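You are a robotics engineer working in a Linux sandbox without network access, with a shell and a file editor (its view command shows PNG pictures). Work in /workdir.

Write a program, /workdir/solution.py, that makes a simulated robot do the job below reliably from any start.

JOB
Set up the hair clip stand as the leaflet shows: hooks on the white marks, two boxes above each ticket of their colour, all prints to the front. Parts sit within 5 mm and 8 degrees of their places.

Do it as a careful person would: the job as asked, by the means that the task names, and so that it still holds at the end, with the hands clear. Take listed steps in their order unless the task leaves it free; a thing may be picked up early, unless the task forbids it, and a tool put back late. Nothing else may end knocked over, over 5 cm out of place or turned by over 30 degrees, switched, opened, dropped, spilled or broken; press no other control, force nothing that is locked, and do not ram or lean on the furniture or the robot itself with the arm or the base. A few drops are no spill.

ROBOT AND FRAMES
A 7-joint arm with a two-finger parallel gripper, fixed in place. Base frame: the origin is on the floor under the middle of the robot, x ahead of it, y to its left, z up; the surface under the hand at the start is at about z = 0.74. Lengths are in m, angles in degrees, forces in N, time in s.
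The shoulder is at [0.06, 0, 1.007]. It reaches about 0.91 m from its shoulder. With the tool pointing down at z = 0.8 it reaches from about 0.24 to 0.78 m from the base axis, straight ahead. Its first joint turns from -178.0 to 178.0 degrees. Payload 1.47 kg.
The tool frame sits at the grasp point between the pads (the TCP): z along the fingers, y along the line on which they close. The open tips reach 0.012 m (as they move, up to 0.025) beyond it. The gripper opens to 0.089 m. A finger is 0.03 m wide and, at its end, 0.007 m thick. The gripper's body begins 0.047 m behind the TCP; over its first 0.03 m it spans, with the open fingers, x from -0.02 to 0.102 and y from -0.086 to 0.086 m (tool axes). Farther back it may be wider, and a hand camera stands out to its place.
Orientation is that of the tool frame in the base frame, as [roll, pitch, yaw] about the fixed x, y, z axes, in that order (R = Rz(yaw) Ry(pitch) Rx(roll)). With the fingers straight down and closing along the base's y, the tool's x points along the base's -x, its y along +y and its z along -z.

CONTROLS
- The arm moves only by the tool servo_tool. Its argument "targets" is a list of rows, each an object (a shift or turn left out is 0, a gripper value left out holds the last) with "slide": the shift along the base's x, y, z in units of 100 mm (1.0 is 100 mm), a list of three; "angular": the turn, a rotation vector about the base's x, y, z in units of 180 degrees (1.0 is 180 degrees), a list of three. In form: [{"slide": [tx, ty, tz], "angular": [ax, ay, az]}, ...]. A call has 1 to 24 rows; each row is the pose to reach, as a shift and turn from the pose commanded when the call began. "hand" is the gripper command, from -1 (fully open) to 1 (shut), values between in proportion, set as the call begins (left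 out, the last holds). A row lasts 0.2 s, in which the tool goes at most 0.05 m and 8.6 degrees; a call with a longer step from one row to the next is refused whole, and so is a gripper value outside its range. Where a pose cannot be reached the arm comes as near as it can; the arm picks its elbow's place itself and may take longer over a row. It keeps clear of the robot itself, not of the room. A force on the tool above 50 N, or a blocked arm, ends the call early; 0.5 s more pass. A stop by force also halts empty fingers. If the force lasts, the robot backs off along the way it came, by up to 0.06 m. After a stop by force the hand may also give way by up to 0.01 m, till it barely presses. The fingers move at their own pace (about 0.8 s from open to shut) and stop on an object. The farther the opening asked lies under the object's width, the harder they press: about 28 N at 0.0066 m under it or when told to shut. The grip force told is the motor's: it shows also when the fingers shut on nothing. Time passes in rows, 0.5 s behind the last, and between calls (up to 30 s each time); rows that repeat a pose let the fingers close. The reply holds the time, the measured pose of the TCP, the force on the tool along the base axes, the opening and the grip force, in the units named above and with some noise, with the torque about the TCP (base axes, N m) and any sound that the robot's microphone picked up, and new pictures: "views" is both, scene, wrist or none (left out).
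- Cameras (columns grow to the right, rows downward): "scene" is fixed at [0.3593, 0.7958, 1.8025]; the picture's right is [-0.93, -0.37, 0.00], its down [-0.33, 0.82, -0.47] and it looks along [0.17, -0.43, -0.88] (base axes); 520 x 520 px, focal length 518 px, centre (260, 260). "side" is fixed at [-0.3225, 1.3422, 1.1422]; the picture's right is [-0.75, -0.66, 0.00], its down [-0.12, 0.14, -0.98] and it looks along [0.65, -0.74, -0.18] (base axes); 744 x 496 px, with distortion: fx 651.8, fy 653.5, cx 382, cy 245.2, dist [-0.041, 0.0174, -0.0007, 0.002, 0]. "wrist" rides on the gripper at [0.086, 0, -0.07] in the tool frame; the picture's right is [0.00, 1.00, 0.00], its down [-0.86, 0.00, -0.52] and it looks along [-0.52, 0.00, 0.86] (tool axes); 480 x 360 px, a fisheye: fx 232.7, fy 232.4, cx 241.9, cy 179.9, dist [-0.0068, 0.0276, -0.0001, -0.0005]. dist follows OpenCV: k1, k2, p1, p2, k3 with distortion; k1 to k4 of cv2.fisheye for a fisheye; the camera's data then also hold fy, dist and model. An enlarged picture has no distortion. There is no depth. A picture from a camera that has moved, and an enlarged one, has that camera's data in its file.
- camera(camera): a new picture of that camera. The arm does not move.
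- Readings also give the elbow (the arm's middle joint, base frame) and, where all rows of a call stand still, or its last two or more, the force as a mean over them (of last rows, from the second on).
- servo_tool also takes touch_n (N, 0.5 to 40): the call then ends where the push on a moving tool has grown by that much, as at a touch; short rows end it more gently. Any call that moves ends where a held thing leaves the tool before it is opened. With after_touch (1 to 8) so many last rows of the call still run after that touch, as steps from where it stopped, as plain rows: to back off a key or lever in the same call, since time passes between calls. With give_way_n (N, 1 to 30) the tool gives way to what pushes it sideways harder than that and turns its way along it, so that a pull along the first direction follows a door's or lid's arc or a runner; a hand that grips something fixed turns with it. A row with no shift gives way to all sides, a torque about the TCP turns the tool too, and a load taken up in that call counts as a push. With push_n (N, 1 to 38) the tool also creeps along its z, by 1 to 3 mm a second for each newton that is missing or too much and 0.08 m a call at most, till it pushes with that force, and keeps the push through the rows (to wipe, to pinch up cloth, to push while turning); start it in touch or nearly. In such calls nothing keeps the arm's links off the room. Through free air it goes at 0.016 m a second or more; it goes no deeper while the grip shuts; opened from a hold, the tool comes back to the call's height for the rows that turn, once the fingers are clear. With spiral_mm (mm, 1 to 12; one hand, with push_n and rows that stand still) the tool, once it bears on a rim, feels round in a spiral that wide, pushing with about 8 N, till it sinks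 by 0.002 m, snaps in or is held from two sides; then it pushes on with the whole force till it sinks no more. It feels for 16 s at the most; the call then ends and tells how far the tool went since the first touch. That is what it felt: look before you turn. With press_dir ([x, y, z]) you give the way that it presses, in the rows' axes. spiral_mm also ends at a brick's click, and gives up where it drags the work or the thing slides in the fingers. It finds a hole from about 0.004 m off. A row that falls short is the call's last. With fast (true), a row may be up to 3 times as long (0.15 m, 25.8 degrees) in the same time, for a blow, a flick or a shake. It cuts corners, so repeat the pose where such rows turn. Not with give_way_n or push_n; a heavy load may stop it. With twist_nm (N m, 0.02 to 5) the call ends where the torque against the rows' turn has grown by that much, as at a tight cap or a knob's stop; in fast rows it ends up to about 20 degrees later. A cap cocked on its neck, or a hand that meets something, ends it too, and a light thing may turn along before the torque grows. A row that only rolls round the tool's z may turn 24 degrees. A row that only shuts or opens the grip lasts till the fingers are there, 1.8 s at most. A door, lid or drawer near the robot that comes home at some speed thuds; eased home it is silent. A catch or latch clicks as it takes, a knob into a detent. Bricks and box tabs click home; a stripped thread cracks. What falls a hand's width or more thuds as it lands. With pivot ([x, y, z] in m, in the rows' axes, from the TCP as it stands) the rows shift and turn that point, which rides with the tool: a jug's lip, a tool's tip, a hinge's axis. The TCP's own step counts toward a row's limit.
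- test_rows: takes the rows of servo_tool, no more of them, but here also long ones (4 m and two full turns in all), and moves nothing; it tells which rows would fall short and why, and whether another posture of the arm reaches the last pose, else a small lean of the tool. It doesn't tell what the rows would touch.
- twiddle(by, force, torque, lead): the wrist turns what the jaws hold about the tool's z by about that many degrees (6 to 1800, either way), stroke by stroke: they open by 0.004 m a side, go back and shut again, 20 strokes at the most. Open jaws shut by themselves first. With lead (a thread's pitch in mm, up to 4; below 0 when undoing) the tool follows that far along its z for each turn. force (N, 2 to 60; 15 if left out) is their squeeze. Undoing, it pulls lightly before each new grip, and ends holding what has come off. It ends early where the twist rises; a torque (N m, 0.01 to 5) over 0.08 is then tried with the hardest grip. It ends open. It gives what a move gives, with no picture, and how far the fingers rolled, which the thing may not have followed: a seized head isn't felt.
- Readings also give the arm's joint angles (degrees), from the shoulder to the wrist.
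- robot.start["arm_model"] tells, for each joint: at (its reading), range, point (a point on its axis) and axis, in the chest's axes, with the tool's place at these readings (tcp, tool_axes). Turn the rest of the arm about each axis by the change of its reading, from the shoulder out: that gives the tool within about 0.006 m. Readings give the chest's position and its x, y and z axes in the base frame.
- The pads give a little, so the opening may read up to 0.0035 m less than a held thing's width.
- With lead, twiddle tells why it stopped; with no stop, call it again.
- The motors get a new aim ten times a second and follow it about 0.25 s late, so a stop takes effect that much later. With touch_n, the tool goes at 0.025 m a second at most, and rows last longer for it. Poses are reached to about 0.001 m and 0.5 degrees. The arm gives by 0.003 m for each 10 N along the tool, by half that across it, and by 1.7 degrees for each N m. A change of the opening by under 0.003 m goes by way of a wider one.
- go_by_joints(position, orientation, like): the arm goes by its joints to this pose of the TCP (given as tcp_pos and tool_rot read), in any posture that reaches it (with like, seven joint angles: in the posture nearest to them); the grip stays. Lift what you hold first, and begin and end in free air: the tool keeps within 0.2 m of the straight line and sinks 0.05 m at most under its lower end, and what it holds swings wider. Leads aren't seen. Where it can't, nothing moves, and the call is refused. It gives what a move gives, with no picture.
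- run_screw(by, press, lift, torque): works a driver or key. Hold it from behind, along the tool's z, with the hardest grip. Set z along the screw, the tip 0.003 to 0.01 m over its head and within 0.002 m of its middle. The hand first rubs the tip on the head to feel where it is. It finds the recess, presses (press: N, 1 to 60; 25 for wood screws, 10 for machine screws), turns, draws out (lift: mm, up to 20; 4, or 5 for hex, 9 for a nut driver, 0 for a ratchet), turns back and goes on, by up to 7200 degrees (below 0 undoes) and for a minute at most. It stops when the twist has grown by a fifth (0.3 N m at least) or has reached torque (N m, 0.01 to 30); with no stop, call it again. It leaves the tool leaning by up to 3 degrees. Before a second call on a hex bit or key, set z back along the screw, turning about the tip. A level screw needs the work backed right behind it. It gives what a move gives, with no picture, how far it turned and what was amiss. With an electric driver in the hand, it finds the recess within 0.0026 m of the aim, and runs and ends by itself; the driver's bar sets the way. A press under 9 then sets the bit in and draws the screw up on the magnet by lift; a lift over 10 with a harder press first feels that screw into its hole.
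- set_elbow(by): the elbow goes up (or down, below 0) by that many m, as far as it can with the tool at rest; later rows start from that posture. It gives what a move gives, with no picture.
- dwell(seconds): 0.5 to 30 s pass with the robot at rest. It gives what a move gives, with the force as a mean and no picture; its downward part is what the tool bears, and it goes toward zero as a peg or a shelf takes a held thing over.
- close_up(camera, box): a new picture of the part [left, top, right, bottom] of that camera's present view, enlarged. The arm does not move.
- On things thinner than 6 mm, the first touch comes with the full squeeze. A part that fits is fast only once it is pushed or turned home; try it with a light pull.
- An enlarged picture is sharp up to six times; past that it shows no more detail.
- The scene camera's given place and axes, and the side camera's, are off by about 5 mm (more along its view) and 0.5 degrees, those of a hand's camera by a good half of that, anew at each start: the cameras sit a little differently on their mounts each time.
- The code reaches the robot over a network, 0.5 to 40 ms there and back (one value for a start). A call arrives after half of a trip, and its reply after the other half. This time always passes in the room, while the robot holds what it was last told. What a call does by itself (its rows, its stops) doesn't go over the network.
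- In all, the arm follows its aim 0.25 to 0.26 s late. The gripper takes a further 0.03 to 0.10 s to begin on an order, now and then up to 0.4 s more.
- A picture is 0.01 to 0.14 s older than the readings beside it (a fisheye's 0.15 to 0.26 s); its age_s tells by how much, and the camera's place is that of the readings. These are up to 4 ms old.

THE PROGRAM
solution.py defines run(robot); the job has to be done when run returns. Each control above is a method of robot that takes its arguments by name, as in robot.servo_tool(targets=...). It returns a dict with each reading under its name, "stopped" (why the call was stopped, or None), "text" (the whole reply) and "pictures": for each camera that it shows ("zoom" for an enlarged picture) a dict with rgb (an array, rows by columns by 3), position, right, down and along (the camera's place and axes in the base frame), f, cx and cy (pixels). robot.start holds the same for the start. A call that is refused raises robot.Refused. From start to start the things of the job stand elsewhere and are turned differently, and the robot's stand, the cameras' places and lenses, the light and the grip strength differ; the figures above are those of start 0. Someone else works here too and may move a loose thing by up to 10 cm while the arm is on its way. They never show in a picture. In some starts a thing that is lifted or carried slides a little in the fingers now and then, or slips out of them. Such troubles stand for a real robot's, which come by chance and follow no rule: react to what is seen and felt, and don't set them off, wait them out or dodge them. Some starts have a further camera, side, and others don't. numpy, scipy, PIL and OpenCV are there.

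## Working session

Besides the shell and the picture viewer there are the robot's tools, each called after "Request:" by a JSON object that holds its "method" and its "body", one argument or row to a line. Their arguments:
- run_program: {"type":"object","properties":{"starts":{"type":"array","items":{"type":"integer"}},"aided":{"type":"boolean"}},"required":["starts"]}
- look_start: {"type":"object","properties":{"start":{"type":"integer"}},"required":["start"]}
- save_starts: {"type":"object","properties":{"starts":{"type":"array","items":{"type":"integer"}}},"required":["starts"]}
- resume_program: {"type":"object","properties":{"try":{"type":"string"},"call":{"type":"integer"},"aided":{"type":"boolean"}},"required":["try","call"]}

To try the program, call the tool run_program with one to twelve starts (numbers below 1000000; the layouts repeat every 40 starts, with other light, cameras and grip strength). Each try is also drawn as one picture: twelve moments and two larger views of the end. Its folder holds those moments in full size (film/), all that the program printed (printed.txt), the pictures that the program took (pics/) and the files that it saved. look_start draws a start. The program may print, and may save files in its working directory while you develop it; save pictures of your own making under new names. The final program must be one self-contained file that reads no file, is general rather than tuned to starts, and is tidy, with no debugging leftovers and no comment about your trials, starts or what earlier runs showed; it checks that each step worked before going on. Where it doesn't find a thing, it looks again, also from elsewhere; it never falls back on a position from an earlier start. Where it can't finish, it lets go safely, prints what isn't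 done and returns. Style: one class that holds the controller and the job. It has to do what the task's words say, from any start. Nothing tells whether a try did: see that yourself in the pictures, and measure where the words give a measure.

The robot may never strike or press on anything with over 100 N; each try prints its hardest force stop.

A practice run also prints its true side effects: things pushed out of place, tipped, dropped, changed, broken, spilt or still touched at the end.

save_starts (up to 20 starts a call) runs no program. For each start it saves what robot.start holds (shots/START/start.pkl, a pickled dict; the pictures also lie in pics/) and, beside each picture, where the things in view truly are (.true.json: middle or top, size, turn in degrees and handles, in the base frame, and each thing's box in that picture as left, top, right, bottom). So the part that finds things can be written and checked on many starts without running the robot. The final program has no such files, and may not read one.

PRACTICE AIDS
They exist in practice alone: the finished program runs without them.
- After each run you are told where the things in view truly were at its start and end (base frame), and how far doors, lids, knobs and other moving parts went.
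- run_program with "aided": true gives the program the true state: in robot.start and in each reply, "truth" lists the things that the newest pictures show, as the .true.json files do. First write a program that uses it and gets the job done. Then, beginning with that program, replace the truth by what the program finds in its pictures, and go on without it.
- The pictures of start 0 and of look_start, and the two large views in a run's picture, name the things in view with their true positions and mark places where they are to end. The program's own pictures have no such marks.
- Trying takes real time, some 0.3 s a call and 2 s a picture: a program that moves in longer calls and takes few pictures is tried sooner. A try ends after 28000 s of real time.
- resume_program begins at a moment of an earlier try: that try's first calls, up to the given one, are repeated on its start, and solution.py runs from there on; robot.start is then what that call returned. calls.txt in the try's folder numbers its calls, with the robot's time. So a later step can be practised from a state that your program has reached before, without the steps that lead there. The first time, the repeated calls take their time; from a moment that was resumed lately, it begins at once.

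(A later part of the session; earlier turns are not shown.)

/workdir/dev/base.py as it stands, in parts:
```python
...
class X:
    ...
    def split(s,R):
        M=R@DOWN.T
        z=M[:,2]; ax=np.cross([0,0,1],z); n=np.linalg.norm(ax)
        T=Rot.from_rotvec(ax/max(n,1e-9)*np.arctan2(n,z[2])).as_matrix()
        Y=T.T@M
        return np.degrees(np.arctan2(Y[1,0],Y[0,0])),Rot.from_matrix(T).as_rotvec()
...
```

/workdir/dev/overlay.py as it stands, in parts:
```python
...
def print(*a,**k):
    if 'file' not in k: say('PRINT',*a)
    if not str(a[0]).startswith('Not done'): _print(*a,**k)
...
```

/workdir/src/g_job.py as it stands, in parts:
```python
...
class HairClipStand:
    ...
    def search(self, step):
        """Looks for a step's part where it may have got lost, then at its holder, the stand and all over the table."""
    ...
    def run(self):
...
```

```bash
cd /workdir && sed -n 126,170p runs/020_start5/trace.txt | cut -c1-330; echo; sed -n 208,226p runs/020_start5/trace.txt | cut -c1-330;  sed -n 237,280p runs/020_start5/trace.txt | cut -c1-330
```

```text
[347]   fit box/orange [461.9  32.2 794.6] [   0.    -0.2 -108.1] s=0.95/272 d [ 0.1 -0.5  0. ] [-0.  0. -0.] v [87, 88] ERR [ 1.1 -0.8  0.6] y-108 t0
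[347] plan cost 2.9 [-0. -0. 75.] [ 0.  0. -1.] [  5.  -5.   0. 138.  -0.  47.  23.]
[350]   slide free end-goal [-1.  -0.   0.1] F [ 0.3 -0.9  0.9] T [-0.    0.02 -0.02]
[350]   trim [0.9 0.3 0.1] [-0.2 -0.6  0.1]
[352]   grip 54.8 F [0.2, -0.9, 0.3]
[360]   fit box/orange [393.8 339.  993.5] [   0.3   -0.  -161.7] s=0.86/228 d [0.  0.4 0.5] [ 0.3  0.1 -0. ] v [89, 90] ERR [ 0.2 -0.1  0.5] y-162 t0
[360]   print box 0.29
[360]   fit stand [505.6 273.5 850.5] [  -0.1   -0.1 -161.9] s=0.77/235 d [-0.1 -0.1 -0. ] [ 0. -0.  0.] v [89] ERR [0.5 0.3 0.5] y-162 t0
[362]   fit box/orange [393.6 338.7 863.1] [  -0.2   -0.  -161.7] s=0.82/228 d [ 0.  -0.1 -0. ] [ 0.   0.1 -0. ] v [91, 92] ERR [ 0.2 -0.8  0.1] y-162 t1
[362]   fit stand [506.3 273.3 850.5] [  -0.1   -0.1 -161.8] s=0.82/119 d [-0.5  0.4  0. ] [ 0.  -0.   0.1] v [91, 92] ERR [-0.   0.8  0.5] y-162 t0
[367]   slide free end-goal [-0.5  0.3  1. ] F [-0.6 -0.2  1.9] T [-0.01 -0.02  0.01]
[382]   inspect v 93 stand 0.80 ba -0.4 0.1 0.1 s76 | ho 1.8 -0.0 4.6 s81 | ho 0.4 -0.4 4.5 s82 | ho 1.2 -0.0 4.0 s79 | bo 1.7 0.0 0.9 s76 | bo -0.3 -0.0 0.3 s78 | bo 2.3 -0.8 1.5 s34
[382]    errs [1.1 0.9 0.8] y-162 t2 [1.1 0.4 1.5] y-162 t4 [0.3 0.9 1. ] y-162 t4 [0.5 0.7 1.9] y-162 t4 [ 1.   0.5 -0.2] y-162 t1 [ 1.   0.9 -0.7] y-162 t1 [ 0.7  1.2 -0.6] y-162 t1
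[382] == ADJUST box
[382] == hover box/orange [422.7 251.6 852.4] [   1.5    0.  -161.8] s=0.34/540 call 255
[388]   fit box/orange [424.1 249.5 852.4] [   1.5    0.  -161.9] s=0.71/316 d [-0.7  2.4 -0.1] [-0.  -0.  -0.1] v [97, 98] ERR [ 0.   3.7 -0.7] y-162 t1
[388] plan cost 4.6 [ -0. -14.  78.] [ 0.    0.5  -0.87] [ 53.  13.   0. 109. -26.  79. -46.]
[390]   trim [ 0.1 -0.9 -0.1] [-0.4 -0.5  0. ]
[392]   slide free end-goal [ 0.7  0.3 -0.9] F [-0.3  0.3 -0.8] T [-0.03 -0.01  0.03]
[394]   trim [-0.5 -0.5 -0.9] [-0.7 -0.3  0.4]
[396]   grip 54.8 F [0.8, -0.7, -0.1]
[397]   slide free end-goal [0.3 0.7 0.1] F [ 0.1 -0.1  0.1] T [ 0.01 -0.   -0.  ]
[399]   trim [-0.1 -0.7  0.1] [0.1 0.8 0.1]
[400]   slide free end-goal [-0.2 -0.4  0.5] F [ 0.2 -0.6 -0.3] T [ 0.02 -0.01  0.01]
[400]   TRUTH new hair clip box [0.422, 0.256, 0.853] -162.0 1
[412]   inspect v 99 stand 0.79 ba -0.4 0.1 0.1 s76 | ho 1.6 -0.2 4.6 s79 | ho 0.4 -0.4 4.2 s83 | ho 1.2 -0.2 4.1 s79 | bo 1.6 0.1 1.1 s80 | bo -0.2 -0.0 0.3 s78 | bo -1.4 -0.1 1.3 s80
[412]    errs [0.8 1.1 0.8] y-162 t2 [0.8 0.6 1.3] y-162 t4 [-0.1  1.   1.1] y-162 t4 [0.3 0.9 1.6] y-162 t4 [ 0.6  0.5 -0.2] y-162 t1 [ 0.6  1.  -0.5] y-162 t1 [ 0.8  0.9 -0.1] y-162 t1
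[412] == hover box/purple [504.  19. 796.] [  -1.1   -0.8 -108.1] s=0.66/437 call 281
[417]   fit box/purple [503.1  18.3 796. ] [  -1.1   -0.8 -108.1] s=0.88/272 d [ 0.9 -0.7 -0. ] [0. 0. 0.] v [103, 104] ERR [ 0.9 -0.7  2. ] y-108 t0
[417] plan cost 1.8 [-0. -9. 74.] [ 0.    0.17 -0.98] [  5.  -5.   0. 141.  -7.  37.  28.]
[420]   slide free end-goal [-0.8 -0.2 -0.1] F [-0.   0.3  0.6] T [ 0.01  0.03 -0.02]
[421]   trim [ 0.7  0.5 -0.1] [-0.  -0.5 -0. ]
[423]   grip 54.9 F [0.7, 0.8, -0.2]
[430]   fit box/purple [474.4 364.9 995.6] [  -0.6   -0.1 -161.7] s=0.47/232 d [ 0.1 -0.5  2.9] [-0.3 -0.   0. ] v [105, 106] ERR [ 0.4 -1.1 11.5] y-162 t1
[430]   fit box/purple [475.3 362.2 992.9] [  -5.6   -0.1 -161.7] s=0.66/264 d [ 0.  -2.   0.5] [-5.3  0.  -0. ] v [105, 106] ERR [0.3 0.9 9.1] y-162 t1
[430]   print box 0.20
[430]   fit stand [505.5 273.5 850.4] [  -0.1   -0.  -161.8] s=0.80/410 d [ 0.2 -0.2 -0. ] [-0. -0.  0.] v [105] ERR [0.7 0.3 0.4] y-162 t0
[434]   fit box/purple [473.6 364.8 861.8] [   0.1    0.1 -162. ] s=0.60/260 d [ 0.   0.3 -0.5] [ 0.1 -0.  -0. ] v [107, 108] ERR [-0.5  0.4  7.8] y-162 t7
[434]   fit stand [506.  272.9 850.4] [  -0.1   -0.  -162. ] s=0.78/202 d [-0.3  0.7 -0. ] [-0.   0.  -0.2] v [107, 108] ERR [0.3 1.  0.4] y-162 t0
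[436]   stopped: stopped in row 6: the force on the tool changed by [-0.6, -0.1, 0.2] at [0.4831, 0.3364, 0.8832] call 301
[436]   slide touch end-goal [  0.8 -23.6   7.5] F [ 0.6 -0.1  0.2] T [ 0.03  0.02 -0.01]
[440]   stopped: stopped in row 6: the force on the tool changed by [-0.9, 2.4, -0.4] at [0.4839, 0.3361, 0.8837] call 304
[440]   slide touch end-goal [  0.1 -23.1   8. ] F [ 0.1 -2.6 -0.4] T [ 0.05 -0.02 -0.  ]
[443]   stopped: stopped in row 6: the force on the tool changed by [-0.1, 0.8, -0.6] at [0.4842, 0.3366, 0.8833] call 307
[443]   slide touch end-goal [ -0.3 -23.5   7.6] F [-0.2 -0.8 -0.6] T [0.03 0.   0.01]

[558]   grip 54.9 F [0.1, -0.2, 0.7]
[560]   TRUTH new hair clip box [0.489, 0.433, 0.79] 136.0 0
[563]   stopped: the held thing left the tool; the commanded pose i [0.0, -0.4, 0.9] at [0.4774, 0.3825, 1.0104] call 377
[563]    heard: thud
[563] PRINT the box slipped out of the fingers
[567]   slide free end-goal [ 0.7 -0.  -0.7] F [-0.5 -0.3  0.5] T [ 0.03  0.01 -0.01]
[574]   inspect v 127 stand 0.80 ba -0.4 0.1 0.1 s76 | ho 1.8 -0.1 4.6 s80 | ho 0.3 -0.7 4.2 s81 | ho 1.2 -0.1 4.1 s86 | bo 1.5 0.0 1.1 s80 | bo -0.2 0.2 0.5 s78 | bo -1.5 -0.7 0.8 s80
[574]    errs [1.1 1.  0.8] y-162 t2 [1.1 0.4 1.4] y-162 t4 [0.1 0.9 0.9] y-162 t4 [0.5 0.6 1.7] y-162 t4 [ 0.9  0.3 -0.3] y-162 t1 [ 0.7  1.  -0.6] y-162 t1 [ 1.1  0.6 -0.7] y-162 t1
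[590] found box/purple [489.1 432.7 792.5] [ -0.2   0.4 -44. ] s=0.78/414 c=1.09 v 131 ERR [ 0.3 -0.1  2.5] y136 t0
[590]   print box 0.17
[590] == hover box/purple [489.1 432.7 792.5] [ -0.2   0.4 -44. ] s=0.78/414 call 391
[596]   fit box/purple [488.9 432.9 792.5] [ -0.2   0.4 -43.9] s=0.86/304 d [-0.4 -0.  -0. ] [-0.  -0.   0.1] v [134, 135] ERR [-0.1 -0.1  2.5] y136 t0
[596] plan cost 1.8 [-0. -9. 74.] [ 0.    0.17 -0.98] [ 45.  22.   0. 107.   1.  42.  -2.]
[599]   slide free end-goal [ 0.9  0.2 -0. ] F [ 0.1 -0.3 -0. ] T [-0.02  0.02  0.01]
[600]   trim [-0.8 -0.5 -0. ] [ 0.1  0.2 -0.1]
[602]   grip 54.8 F [0.0, 0.4, 0.2]
[608]   fit box/purple [474.1 365.1 990.6] [   0.4   -0.  -161.7] s=0.80/232 d [ 0.2  0.3 -1.6] [ 0.2  0.1 -0. ] v [136, 137] ERR [-0.1 -0.1  0.6] y18 t0
[608]   print box -0.29
[613]   fit box/purple [474.1 364.7 992.7] [   0.2    0.1 -162.1] s=0.73/232 d [0.1 0.7 0.6] [ 0.3  0.1 -0. ] v [138, 139] ERR [0.  0.3 0.7] y-162 t0
[635] plan cost 8.5 [ 0. 21. 50.] [-0.   -0.87 -0.5 ] [  1.  28.   0. 107.  57.  81.  43.]
[638]   trim [ 1.2 -0.1 -0.4] [-0.2 -0.9  0.5]
[640]   slide free end-goal [ 0.2 -1.1 -0.7] F [-0.1  0.6  0.1] T [-0.01  0.04  0.  ]
[642]   trim [-0.5  1.  -0.7] [-0.6 -0.3  0.2]
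[643]   grip 54.8 F [0.4, -0.5, 0.2]
[645]   slide free end-goal [ 0.2 -0.1 -0.3] F [-0.2  0.1 -0.9] T [ 0.01 -0.   -0.03]
[646]   slide free end-goal [0.4 0.1 0.4] F [0.3 0.1 1.1] T [-0.03  0.02  0.02]
[655]   way margin 1.26 stops 5 leads 2
[660]   inspect v 148 stand 0.81 ba -0.4 0.1 0.1 s76 | ho 1.9 0.2 4.8 s82 | ho 0.6 -0.3 4.4 s85 | ho 1.2 0.2 4.0 s81 | bo -0.8 0.5 1.8 s81 | bo -0.2 -0.6 0.4 s76 | bo -1.5 -1.2 0.8 s76 | bo 0.3 0.5 0.9 s89
[660]    errs [0.8 1.1 0.8] y-162 t2 [1.1 0.5 1.4] y-162 t4 [0.2 1.  1.2] y-162 t4 [0.3 0.9 2. ] y-162 t4 [0.9 0.4 0.3] y-163 t1 [ 0.9  1.1 -1. ] y-162 t1 [ 0.7  0.8 -0.8] y-162 t1 [1.  0.3 0.3] y-162 t1
[660] == hover box/pink [420.7  46.7 794.2] [   0.2    0.8 -107.9] s=0.82/426 call 444
[667]   fit box/pink [419.8  46.5 794.2] [   0.2    0.8 -109.1] s=0.82/272 d [ 0.5 -0.8  0. ] [ 0.  -0.  -1.3] v [152, 153] ERR [-0.1 -1.3  0.2] y-108 t0
[667] plan cost 2.8 [-0.  3. 75.] [ 0.  0. -1.] [  7. -13.   0. 146.   1.  46.  24.]
[670]   slide free end-goal [ 0.3 -1.   0.5] F [-0.7 -0.3 -0.2] T [-0.02 -0.    0.01]
[672]   trim [-0.6  0.9  0.5] [-0.1 -0.3  0.4]
[673]   grip 54.8 F [-0.6, 0.7, 2.1]
[680]   fit box/pink [556.7 391.2 993. ] [   0.4    0.1 -161.6] s=0.84/228 d [0.2 0.8 0.6] [ 0.4 -0.  -0. ] v [154, 155] ERR [-0.1 -1.2  0. ] y-161 t1
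[680]   print box 0.32
[680]   fit stand [505.5 273.1 850.4] [  -0.1   -0.  -161.8] s=0.83/245 d [ 0.3  0.2 -0. ] [ 0.  -0.   0.1] v [154] ERR [0.7 0.7 0.4] y-162 t0
[684]   fit box/pink [556.2 391.5 862.4] [  -0.1    0.1 -161.6] s=0.87/228 d [ 0.1  0.2 -0.1] [ 0.1 -0.1  0. ] v [156, 157] ERR [-0.3 -0.4  0.4] y-161 t1
[684]   fit stand [505.7 273.2 850.4] [  -0.1   -0.  -161.9] s=0.84/80 d [-0.2 -0.  -0. ] [-0.   0.  -0.1] v [156, 157] ERR [0.5 0.7 0.4] y-162 t0
[687]   trim [0.  0.1 0.7] [-0.5  0.5 -0.3]
[690]   slide free end-goal [ 0.1 -0.1  0.9] F [0.5 0.3 1.4] T [-0.04 -0.03 -0.02]
[700]   inspect v 158 stand 0.79 ba -0.4 0.1 0.1 s76 | ho 1.6 -0.2 4.7 s81 | ho 0.3 -0.3 4.4 s81 | ho 1.0 -0.2 3.9 s80 | bo -0.9 0.7 1.7 s81 | bo 1.1 0.4 0.9 s81 | bo -1.7 -0.8 0.7 s77 | bo 0.3 0.2 1.2 s86 | bo 1.1 -0.8 0.9 s83
[700]    errs [0.9 1.1 0.7] y-162 t2 [0.9 0.5 1.2] y-162 t4 [-0.   1.   1.1] y-162 t4 [0.3 0.9 1.7] y-162 t4 [0.5 0.3 0.2] y-163 t1 [-0.1  0.4 -0.1] y-162 t1 [ 0.8  0.6 -0.8] y-162 t1 [ 0.9  0.3 -0.2] y-162 t1 [ 0.5  0.5 -1.2] y-162 t1
[700] == hover box/orange [588.2  -9.4 795. ] [   0.4    0.3 -108.3] s=0.84/352 call 475
[709]   fit box/orange [587.7  -9.4 795. ] [   0.4    0.3 -108.2] s=0.85/272 d [ 0.2 -0.4  0. ] [-0.   0.   0.1] v [162, 163] ERR [ 0.5 -0.1  1. ] y-108 t0
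[709] plan cost 3.1 [-0.  3. 75.] [ 0.  0. -1.] [ -1.  17.   0. 111.   0.  52.  17.]
[712]   slide free end-goal [ 0.7 -0.2  0.3] F [ 0.3  0.5 -0.1] T [-0.    0.03  0.  ]
[713]   trim [-0.7 -0.   0.3] [0.1 0.7 0. ]
[715]   grip 54.6 F [-0.8, -1.1, 0.3]
[722]   fit box/orange [393.7 338.7 993.6] [  -0.     0.1 -161.6] s=0.86/228 d [ 0.1 -0.2  0.4] [-0.  0. -0.] v [164, 165] ERR [0.3 0.2 0.6] y-162 t0
[722]   print box 0.35
[722]   fit stand [505.7 273.2 850.4] [  -0.1   -0.  -161.9] s=0.78/236 d [ 0.1  0.2 -0. ] [ 0.  0. -0.] v [164] ERR [0.6 0.6 0.4] y-162 t0
[726]   fit box/orange [394.1 339.1 863.3] [  -0.2    0.1 -161.6] s=0.80/228 d [ 0.  -0.1 -0.2] [ 0.   0.1 -0. ] v [166, 167] ERR [-0.1 -0.1  0.3] y-162 t0
[726]   fit stand [506.1 273.  850.4] [  -0.1   -0.  -162. ] s=0.83/81 d [-0.3  0.4  0. ] [-0.   0.  -0.1] v [166, 167] ERR [0.2 1.  0.4] y-162 t0
[729]   slide free end-goal [-1.   0.   0.6] F [-0.1 -0.5  1.4] T [ 0.01 -0.01 -0.03]
[743]   inspect v 168 stand 0.81 ba -0.4 0.1 0.1 s76 | ho 1.9 0.1 4.7 s81 | ho 0.5 -0.3 4.5 s84 | ho 1.2 0.2 4.0 s78 | bo -0.9 0.3 1.6 s81 | bo 1.0 0.2 1.0 s81 | bo 5.7 -1.5 0.8 s30 | bo 0.2 0.3 1.0 s85 | bo 0.9 -0.8 1.0 s89 | bo 0.9 -1.3 1.0 s88
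[743]    errs [1.  0.9 0.7] y-162 t2 [1.2 0.3 1.4] y-162 t4 [0.3 0.8 1.1] y-162 t4 [0.4 0.7 2. ] y-162 t4 [0.8 0.1 0. ] y-163 t1 [ 0.3  0.2 -0.3] y-162 t1 [ 0.7  0.5 -0.2] y-162 t1 [1.3 0.  0.2] y-162 t1 [ 0.9  0.2 -1.2] y-162 t1 [ 0.6 -0.  -0.7] y-162 t1
[743] == ADJUST box
[743] == hover box/orange [423.5 248.3 851.8] [   0.2    0.8 -161.8] s=0.30/529 call 503
[743] PRINT there is no way to grip the box
[748]   slide free end-goal [ 1.   0.6 -7.7] F [-0.1 -0.2  0.1] T [-0.01  0.03  0.04]
[755]   inspect v 172 stand 0.80 ba -0.4 0.1 0.1 s76 | ho 1.7 -0.4 4.7 s83 | ho 0.3 -0.7 4.3 s82 | ho 1.2 -0.2 4.1 s76 | bo -0.9 0.3 2.0 s84 | bo 1.0 0.5 0.9 s82 | bo 5.5 -1.6 0.8 s31 | bo 0.2 0.5 0.9 s85 | bo 0.9 -0.3 1.1 s89 | bo 0.9 -1.2 0.9 s89
```

```bash
cd /workdir && cat src/d_fit.py; cat dev/env.py; cat dev/judge.py
```

```text
# ---------------------------------------------------------------- measuring by edges

def in_picture(view, points):
    """Which points the view shows, unless a part hides them: in the frame and clear of the hand."""
    pixels, size = project(view, points), np.array(view.rgb.shape[1::-1])
    local, tool = apply(invert(view.camera), points), invert(view.tool)
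    hand = hand_blocks(view.opening)[np.r_[0, 5:13]] + np.array([[-2.5], [2.5]])
    return ((pixels > 4).all(1) & (pixels < size - 5).all(1) & (unit(local)[:, 2] > 0.52)
            & ~hidden(apply(tool, points), apply(tool, view.camera[:3, 3]), hand))


def in_sight(view, points, parts):
    """Which points the view shows, with these parts in the way."""
    seen = in_picture(view, points)
    for part in parts:
        back = invert(part.pose)
        seen[seen] = ~hidden(apply(back, points[seen]), apply(back, view.camera[:3, 3]), part.shape.blocks)
    return seen


def outline(view, part):
    """A part's edge points and their directions in the base frame, as the view sees them."""
    points, tangents = apply(part.pose, part.shape.points), part.shape.tangents @ part.pose[:3, :3].T
    return points + unit(np.cross(tangents, points - view.camera[:3, 3])) * part.shape.radii[:, None], tangents


def edges_in_sight(view, part, parts):
    """Which of a part's edge points the view shows; lines on its front or back do not show at a graze."""
    points = outline(view, part)[0]
    grazed = np.abs(unit(points - view.camera[:3, 3]) @ part.pose[:3, 1]) < 0.25
    return in_sight(view, points, parts) & ~(grazed & part.shape.on_face)


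def nearest_edges(view, pixels, normals, reach):
    """Offsets along the normals to the likeliest edges within reach, and their contrasts."""
    if not hasattr(view, 'smooth'):
        view.smooth = cv2.GaussianBlur(np.sqrt(view.rgb.astype(np.float32) + 4), (0, 0), 0.7)
    offsets = np.arange(-np.ceil(reach) - 1, np.ceil(reach) + 1.1, 0.5)
    along = normals[:, ::-1] * [-1, 1]
    profile = sum(sample(view.smooth, (pixels + side * along)[:, None] + offsets[:, None] * normals[:, None])
                  for side in (-1.5, 0, 1.5)) / 3
    slope, offsets = np.linalg.norm(profile[:, 2:] - profile[:, :-2], axis=2), offsets[2:-2]
    before, here, after = slope[:, :-2], slope[:, 1:-1], slope[:, 2:]
    merit = ((here >= before) & (here > after)) * np.sqrt(here) * np.exp(-(offsets / reach) ** 2)
    best = np.arange(len(pixels)), merit.argmax(1)
    bend = np.minimum(before[best] - 2 * here[best] + after[best], -1e-6)
    between = np.clip(0.25 * (before[best] - after[best]) / bend, -0.25, 0.25)
    return offsets[best[1]] + between, here[best] * (merit[best] > 0)


def match_edges(view, part, seen, reach):
    """Matches the seen edge points to the picture, searching `reach` mm to each side."""
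    points, tangents = (array[seen] for array in outline(view, part))
    local = apply(invert(view.camera), points)
    pixels = to_pixels(view, local)
    rates = np.stack([to_pixels(view, local + 0.1 * axis) - pixels for axis in np.eye(3)], 2) / 0.1
    along = np.einsum('nij,nj->ni', rates, tangents @ view.camera[:3, :3])
    normals = unit(along)[:, ::-1] * [-1, 1]
    rates = np.einsum('ni,nij->nj', normals, rates)
    scale = np.linalg.norm(rates, axis=1)
    offsets, contrast = nearest_edges(view, pixels, normals, np.clip(reach * np.median(scale), 2, 25))
    keep = np.linalg.norm(along, axis=1) > 0.25 * scale
    return Record(points=points[keep], local=local[keep], rates=rates[keep], scale=scale[keep],
                  offsets=offsets[keep], contrast=contrast[keep])


def fit_edges(parts, views, slack, others=(), axes=np.eye(3), mount_slack=None, reaches=(5, 4, 3, 2, 1.5, 1, 1)):
    """Moves the parts till their edges lie on the pictures' edges.

    slack tells how far off a part may be along and about the axes (mm, degrees). With
    mount_slack, the camera's place on the hand is fitted too and its change is returned.
    Each part gets `support`, the share of its visible edges found, and `seen`, their number.
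    """
    to_radians = np.r_[1, 1, 1, np.radians([1, 1, 1])]
    spread = np.r_[np.tile(slack * to_radians, len(parts)), (mount_slack or [1e-6] * 6) * to_radians]
    total, mount, seen = np.zeros(len(spread)), np.eye(4), {}
    for number, reach in enumerate(reaches):
        rows, offsets, weights, widths = [], [], [], []
        for (i, part), (j, view) in itertools.product(enumerate(parts), enumerate(views)):
            if number % 3 == 0:
                seen[i, j] = edges_in_sight(view, part, [*parts, *others])
            if seen[i, j].sum() < 3:
                continue
            match = match_edges(view, part, seen[i, j], reach)
            pull, row = match.rates @ view.camera[:3, :3].T, np.zeros((len(match.offsets), len(spread)))
            row[:, 6 * i:6 * i + 6] = np.hstack([pull @ axes, np.cross(match.points - middle_of(part), pull) @ axes])
            row[:, -6:] = -np.hstack([match.rates, np.cross(match.local, match.rates)])
            rows.append(row)
            offsets.append(match.offsets)
            weights.append(np.clip(match.contrast / 0.4, 0, 1) * (match.contrast > 0.08))
            widths.append(np.maximum(0.6, 0.25 * reach * match.scale))
        if not rows:
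            break
        rows, offsets, weights, widths = map(np.concatenate, (rows, offsets, weights, widths))
        step = np.zeros(len(spread))
        for softening in (3, 2, 1, 1):
            weighted = rows.T * (0.3 * weights / (widths ** 2 + ((offsets - rows @ step) / softening) ** 2))
            step = np.linalg.solve(weighted @ rows + np.diag(spread ** -2), weighted @ offsets - total / spread ** 2)
        total += step
        for part, own in zip(parts, step.reshape(-1, 6)):
            middle = middle_of(part)
            part.pose = shift(*middle) @ from_step(np.r_[axes @ own[:3], axes @ own[3:]]) @ shift(*-middle) @ part.pose
        mount = mount @ from_step(step[-6:])
        for view in views:
            view.camera = view.camera @ from_step(step[-6:])
    for part in parts:
        part.support, part.seen = edge_support(part, views, [*parts, *others])
    return mount


def edge_support(part, views, parts):
    """The share of a part's visible edges that the pictures show in place, and their number."""
    found = []
    for view in views:
        seen = edges_in_sight(view, part, parts)
        if seen.sum() >= 3:
            match = match_edges(view, part, seen, 1)
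            found += list((match.contrast > 0.12) & (np.abs(match.offsets) < np.maximum(0.9, 0.5 * match.scale)))
    return (np.mean(found) if found else 0.0), len(found)


import glob,time
for _f in sorted(glob.glob('/workdir/src/[a-y]_*.py')): exec(compile(open(_f).read(),_f,'exec'))
exec(open('/workdir/dev/data.py').read())
"""python3 dev/judge.py RUN : the end state against the places, from the newest truth in each log."""
import sys,glob,pickle,numpy as np
exec(open('/workdir/dev/env.py').read())
for d in sorted(glob.glob(f'/workdir/runs/{sys.argv[1]}_start*'),key=lambda d:int(d.split('start')[1])):
    try: L=pickle.load(open(d+'/log.pkl','rb'))
    except Exception: print(d,'no log'); continue
    t=open(d+'/trace.txt').read().split('\n')
    ins=[l for l in t if 'inspect v' in l]
    print(d.split('/')[-1],'adj',sum('ADJUST' in l for l in t),'regrip',sum('REGRIP' in l for l in t),'|',' '.join(x.split()[0][0]+x.split()[1] for x in ins[-1].split('stand')[1][5:].split('|')) if ins and '|' in ins[-1] else '', t[-2].split('real')[-1])
```

```bash
cd /workdir && cat > dev/ins.py <<'E'
"""python3 dev/ins.py RUNDIR : compact story of a run."""
import sys,re
for l in open(sys.argv[1]+'/trace.txt'):
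    l=l.rstrip()
    if 'inspect v' in l:
        t=l.split()[0]; parts=l.split('stand')[1][5:].split('|')
        print(t,'insp',l.split('inspect v')[1].split()[0],' '.join(p.split()[0][0]+p.split()[1] for p in parts if p.split()))
    elif re.search('PRINT|ADJUST|REGRIP|fallen|heard|Trace|Error',l): print(l[:170])
    elif 'plan cost' in l: print('     ',l[:75])
    elif '== hover' in l: print(l[:80])
E
python3 dev/ins.py runs/020_start12; python3 dev/ins.py runs/020_start1 | tail -22
```

```text
[90] == hover bar [417.5 554.7 756. ] [  -0.1    0.  -177.2] s=0.73/1116 call 43
      [100] plan cost 1.3 [-0.  0. 26.] [ 0.  0. -1.] [57. 45.  0. 73.  0. 62. 54
[133] insp 25 b0.7
[133] == hover hook [371.4 418.4 774.2] [-0.1 -0.3  6.5] s=0.75/308 call 72
      [141] plan cost 3.3 [-0.  0. 14.] [ 0.  0. -1.] [  56.   22.    0.  106.   
[170] insp 37 b0.7 h1.3
[170] == hover hook [426.2 424.9 774.2] [-0.5 -0.2  6.5] s=0.77/341 call 98
      [177] plan cost 3.3 [-0.  0. 14.] [ 0.  0. -1.] [  52.   29.    0.   95.   
[204] insp 47 b0.7 h1.1 h0.2
[204] == hover hook [481.1 431.4 774.1] [-0.4 -0.9  6.3] s=0.88/324 call 126
      [211] plan cost 3.3 [-0.  0. 14.] [ 0.  0. -1.] [49. 36.  0. 84. -1. 60. 43
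[240] insp 57 b0.7 h1.3 h0.0 h0.7
[240] == hover box/purple [ 451.2 -133.3  794.1] [ -0.6  -0.4 -96.4] s=0.77/434 
      [248] plan cost 1.6 [-0.  3. 75.] [ 0.  0. -1.] [-18.  -3.   0. 135.  -1.  
[281] insp 67 b0.7 h1.3 h0.0 h0.6 b2.3
[281] == ADJUST box
[281] == hover box/purple [519.9 160.9 852.2] [  -0.6    0.9 -137.4] s=0.37/618 
      [286] plan cost 1.9 [-0.  3. 75.] [ 0.  0. -1.] [  18.    5.    0.  117.   
[309] insp 73 b0.7 h1.2 h0.1 h0.6 b0.2
[309] == hover box/pink [ 363.8 -123.2  793.8] [  0.2   1.3 -96.2] s=0.82/370 ca
      [316] plan cost 2.6 [-0.  3. 81.] [ 0.  0. -1.] [-23. -20.   0. 152.   2.  
[348] insp 83 b0.7 h1.3 h0.1 h0.6 b0.0 b1.1
[348] == hover box/orange [ 407.2 -129.2  793.2] [ -0.1  -0.5 -95.8] s=0.83/400 
      [359] plan cost 2.8 [-0.  3. 75.] [ 0.  0. -1.] [-20. -11.   0. 145.  -1.  
[392] insp 93 b0.7 h1.4 h0.2 h0.6 b0.1 b1.3 b2.0
[392] == hover box/purple [ 319.7 -119.2  793.8] [  0.1   0.1 -96.1] s=0.84/411 
      [400] plan cost 4.0 [ 0. -3. 80.] [-0.   -0.17 -0.98] [-22. -21.   0. 151. 
[432] insp 103 b0.7 h1.4 h0.2 h0.6 b-0.2 b1.1 b2.8 b1.5
[432] == ADJUST box
[432] == hover box/orange [458.3 103.3 852.9] [   1.     0.5 -137.8] s=0.27/532 
      [437] plan cost 11.5 [-0. -9. 85.] [ 0.    0.17 -0.98] [ 22. -15.   0. 137.
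[458] insp 109 b0.7 h1.3 h-0.0 h0.5 b-0.3 b1.4 b1.5 b1.4
[458] == hover box/pink [ 494.8 -136.9  794.5] [ -0.9   1.2 -95.8] s=0.73/391 ca
      [465] plan cost 2.7 [-0. -6. 74.] [ 0.    0.17 -0.98] [-19.  -3.   0. 139. 
[498] insp 119 b0.7 h1.4 h0.2 h0.6 b-0.2 b1.3 b1.5 b1.3 b-0.4
[498] == hover box/orange [ 539.4 -141.9  794.7] [  0.4   0.6 -95.8] s=0.76/267 
      [508] plan cost 2.8 [-0.  3. 75.] [ 0.  0. -1.] [-17.  12.   0. 118.   1.  
[539] insp 129 b0.7 h1.3 h0.1 h0.7 b-0.2 b1.2 b2.8 b1.3 b-0.4 b1.2
[539] == ADJUST box
[539] == hover box/orange [458.4 103.3 852.5] [   0.3    0.2 -137.4] s=0.78/494 
[539] PRINT there is no way to grip the box
[551] insp 133 b0.7 h1.3 h0.0 h0.7 b-0.2 b1.3 b2.9 b1.3 b-0.4 b1.2
[551] == ADJUST box
[551] == hover box/orange [458.4 103.2 852.6] [   0.5   -0.  -137.2] s=0.27/506 
[551] PRINT there is no way to grip the box
[563] insp 137 b0.7 h1.2 h0.0 h0.5 b-0.1 b1.4 b3.0 b1.3 b-0.3 b1.3
[563] == ADJUST box
[563] == hover box/orange [458.5 103.3 852.6] [   0.6    0.2 -137.1] s=0.25/507 
      [571] plan cost 8.4 [-0.  3. 86.] [ 0.  0. -1.] [ 14. -10.   0. 131.  -0.  
[594] insp 143 b0.7 h1.3 h0.1 h0.6 b-0.3 b1.3 b-0.5 b1.2 b-0.4 b1.2
[594] == hover sign [ 437.6 -305.4  774.5] [   0.1    0.  -155. ] s=0.91/198 cal
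      [599] plan cost 0.4 [-0.  0. 54.] [ 0.  0. -1.] [-39.  11.   0. 123.  -0.  
[629] insp 153 b0.7 h1.0 h0.1 h0.5 b-0.6 b1.1 b-0.7 b1.1 b-0.6 b1.0 s-0.1
[266] == hover box/pink [681.7 -88.1 794.5] [ -0.6  -0.7 -94.1] s=0.76/388 call 
      [275] plan cost 2.3 [-0.  3. 81.] [ 0.  0. -1.] [-8. 36.  0. 80. -1. 65. -3
[306] insp 77 b0.5 h0.5 h-0.0 h0.6 b-0.0 b0.9
[306] == hover box/orange [726.  -91.3 790.7] [ -0.2   0.4 -94.1] s=0.80/200 cal
      [316] plan cost 3.1 [-0.  3. 75.] [ 0.  0. -1.] [-8. 48.  0. 62.  0. 70. -4
[331] PRINT the box cannot be placed as it is held
[350] insp 85 b0.5 h0.8 h0.1 h0.7 b-0.1 b0.9
[366] == hover box/orange [420.2  68.6 791. ] [ 0.3 -0.3 -1. ] s=0.82/505 call 2
      [372] plan cost 2.8 [-0.  3. 75.] [ 0.  0. -1.] [ 11. -12.   0. 146.   0.  
[401] insp 98 b0.5 h0.5 h-0.0 h0.4 b0.2 b0.9 b1.4
[401] == hover box/purple [506.9 -73.9 795.1] [  0.4   1.  -94.7] s=0.75/436 cal
      [411] plan cost 2.1 [-0. -6. 75.] [ 0.  0. -1.] [-10.   2.   0. 130.   1.  
[439] insp 108 b0.5 h0.7 h0.1 h0.6 b-0.1 b1.0 b1.2 b-0.6
[439] == hover box/pink [549.8 -78.  792.9] [  0.   -0.5 -94.3] s=0.69/390 call 
      [450] plan cost 2.9 [-0. -9. 74.] [ 0.    0.17 -0.98] [ -9.   2.   0. 133. 
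[482] insp 118 b0.5 h0.5 h-0.0 h0.5 b-0.0 b0.7 b1.5 b-0.4 b0.5
[482] == hover box/orange [594.  -81.6 793.1] [ -0.2  -0.5 -94.3] s=0.79/384 cal
      [492] plan cost 3.2 [-0. -3. 75.] [ 0.  0. -1.] [ -8.  18.   0. 109.  -1.  
[520] insp 128 b0.5 h0.6 h0.0 h0.5 b-0.0 b0.7 b1.4 b-0.4 b0.3 b0.5
[520] == hover sign [ 524.1 -260.2  774.2] [  0.2  -0.  173.3] s=0.98/213 call 3
      [531] plan cost 0.4 [-0.  0. 54.] [ 0.  0. -1.] [-29.  19.   0. 111.  -0.  
[562] insp 138 b0.5 h0.3 h-0.1 h0.3 b-0.2 b0.7 b1.0 b-0.4 b0.4 b0.1 s1.2
```

```bash
cd /workdir && sed -n 28,85p runs/020_start25/trace.txt | cut -c1-230
```

```text
[76] found hook [268.3 385.7 774.1] [0.5 1.3 7.3] s=0.82/356 c=1.15 v 16 ERR [-0.8 -0.2  1.1] y7 t1
[76] tickets ['purple', 'pink', 'orange']
[76] == hover bar [158.7 529.5 755.7] [  -0.     0.1 -139.8] s=0.85/649 call 39
[85]   fit bar [159.6 529.1 755.7] [  -0.     0.1 -139.5] s=0.83/299 d [-0.5  1.   0. ] [-0.  -0.   0.3] v [19, 20] ERR [0.1 1.1 0.7] y40 t0
[85] plan cost 1.3 [-0.  0. 26.] [ 0.  0. -1.] [ 79.  22.   0. 111.  -0.  48.  39.]
[87]   slide free end-goal [-0.3 -0.7 -0.1] F [ 0.2 -0.3 -0.1] T [-0.02 -0.01  0.04]
[89]   trim [ 0.7 -0.4 -0.1] [-0.4 -0.1  0.1]
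[90]   grip 8.0 F [1.1, 0.9, -0.3]
[93]   TRUTH new hook bar [0.582, 0.243, 0.754] -79.0 90
[96]    heard: thud
[96] PRINT the bar slipped out of the fingers
[99]   slide free end-goal [-0.7 -0.2 -8.6] F [-0.2 -0.4  0. ] T [ 0.02 -0.01  0.03]
[106]   inspect v 21 stand 0.81 
[106]    errs 
[118] found no bar
[118] fallen bar [582.8 242.1 753.9] [-91.9  -0.6 -79.3] s=0.90/640 c=0.87 ERR [1.  0.1 0.7] y-79 t90 v 25 3
[139] found no bar
[139] fallen bar [582.9 242.3 754.7] [ 99.4  -0.3 -79.1] s=0.86/1724 c=0.79 ERR [ 0.9  0.6 -0.8] y-79 t90 v 25 7
[139] == hover bar [582.9 242.3 754.7] [ 80.6   0.3 100.9] s=0.86/1724 call 76
[155]   fit bar [583.1 241.8 754.7] [ 80.6   0.3 100.9] s=0.75/533 d [-0.5 -0.   0.2] [ 0. -0. -0.] v [32, 33] ERR [-1.4  0.6  1. ] y-79 t90
[155] plan cost 16.3 [ 0. 25.  4.] [-0.   -0.98 -0.21] [ 25.  30.   0.  96.   0.  56. 104.]
[158]   slide free end-goal [-0.2  0.5 -0.1] F [ 0.4 -0.1  0.6] T [-0.01 -0.05 -0.01]
[159]   grip 21.7 F [-0.7, 0.8, 0.5]
[161]   slide free end-goal [-0.1  1.4 -0.5] F [-0.8  0.4 -1.5] T [ 0.01 -0.02 -0.02]
[162]   slide free end-goal [-1.2  1.5 -0.2] F [-0.2 -0.9 -0.8] T [-0.    0.02 -0.03]
[164] PRINT a move was refused: it found no way there; nothing moved
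[164] PRINT there is no place to set the bar down
[164] PRINT there is no place to set the bar down
[164]   TRUTH new hook bar [0.514, 0.225, 0.754] -64.0 90
[168]   stopped: stopped in row 11: the held thing left the tool; t [0.5, 0.7, -0.1] at [0.5804, 0.2412, 1.0658] call 89
[168]    heard: thud
[168] PRINT the bar slipped out of the fingers
[174]   inspect v 34 stand 0.81 
[174]    errs 
[185] found no bar
[185] fallen bar [514.4 224.5 754.9] [-90.1   0.2 -64.4] s=0.92/796 c=0.60 ERR [ 0.7 -1.   0.2] y-64 t90 v 38 3
[205] found no bar
[205] fallen bar [514.3 224.5 754.6] [-91.3   0.  -64.2] s=0.92/1799 c=0.60 ERR [ 0.6 -0.6  0. ] y-64 t90 v 38 7
[205] == hover bar [514.3 224.5 754.6] [ 91.3  -0.  115.8] s=0.92/1799 call 110
[219]   fit bar [514.5 224.9 754.6] [ 91.3  -0.  115.7] s=0.95/460 d [0.3 0.  0.4] [-0.  -0.1  0. ] v [45, 46] ERR [-0.3  0.6  0.4] y-64 t90
[219] plan cost 17.8 [23. 26. -0.] [-0.17 -0.98  0.  ] [ 34.  19.   0. 115. -13.  50. -74.]
[222]   trim [-0.5 -0.5  0.3] [-0.6 -0.8 -0.9]
[224]   slide free end-goal [-0.8 -0.3  0.3] F [-0.2  0.3  1. ] T [ 0.01  0.01 -0.  ]
[225]   trim [ 0.2 -0.8  0.3] [-0.8 -0.  -0.4]
[227]   grip 22.0 F [0.4, 0.4, 0.7]
[229]   slide free end-goal [ 1.8  1.3 -2.5] F [ 0.4 -0.3 -1.8] T [ 0.05 -0.05  0.01]
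[230]   slide free end-goal [ 1.5  0.5 -1.1] F [ 0.6 -0.  -1.6] T [ 0.01 -0.01 -0.02]
[232]   slide free end-goal [2.6 1.5 0.1] F [ 0.2  0.7 -1.3] T [-0.01 -0.04  0.  ]
[233]   slide free end-goal [ 2.   0.3 -0.6] F [-0.9 -0.5 -1.2] T [ 0.01 -0.04  0.  ]
[238]   way margin 0.51 stops 4 leads 2
[239]   fit bar [ 550.9  305.6 1096.2] [-0.1  0.1 82.3] s=0.87/236 d [-1.4 -1.2  0.1] [ 0.  -0.2 -0.7] v [47, 48] ERR [-1.3 -1.1  0.2] y-97 t1
[239]   fit stand [568.  305.4 849.7] [ 0.1  0.1 82.8] s=0.95/138 d [0.2 0.1 0. ] [ 0.  -0.  -0.1] v [47] ERR [-0.6 -0.1 -0.3] y83 t0
[242]   fit bar [549.9 308.  965.7] [ 0.1  0.1 83. ] s=0.83/235 d [ 0.4  0.1 -0.1] [-0.   0.1  0.2] v [49, 50] ERR [-0.9 -1.  -0.3] y-97 t1
[242]   fit stand [567.9 304.7 849.7] [ 0.1  0.1 82.9] s=0.95/167 d [-0.8  0.1 -0. ] [-0. -0.  0.] v [49, 50] ERR [-1.3 -0.  -0.3] y83 t0
[244]   slide free end-goal [-0.  -1.   1.6] F [-0.1 -1.7  2.5] T [-0.03 -0.02 -0.02]
[257]   inspect v 51 stand 0.83 ba -0.2 0.2 0.1 s81
[257]    errs [-0.3 -0.   0.2] y-97 t0
[257] == hover hook [323.3 393.  774.1] [ 0.8 -0.2  7.5] s=0.88/330 call 149
```

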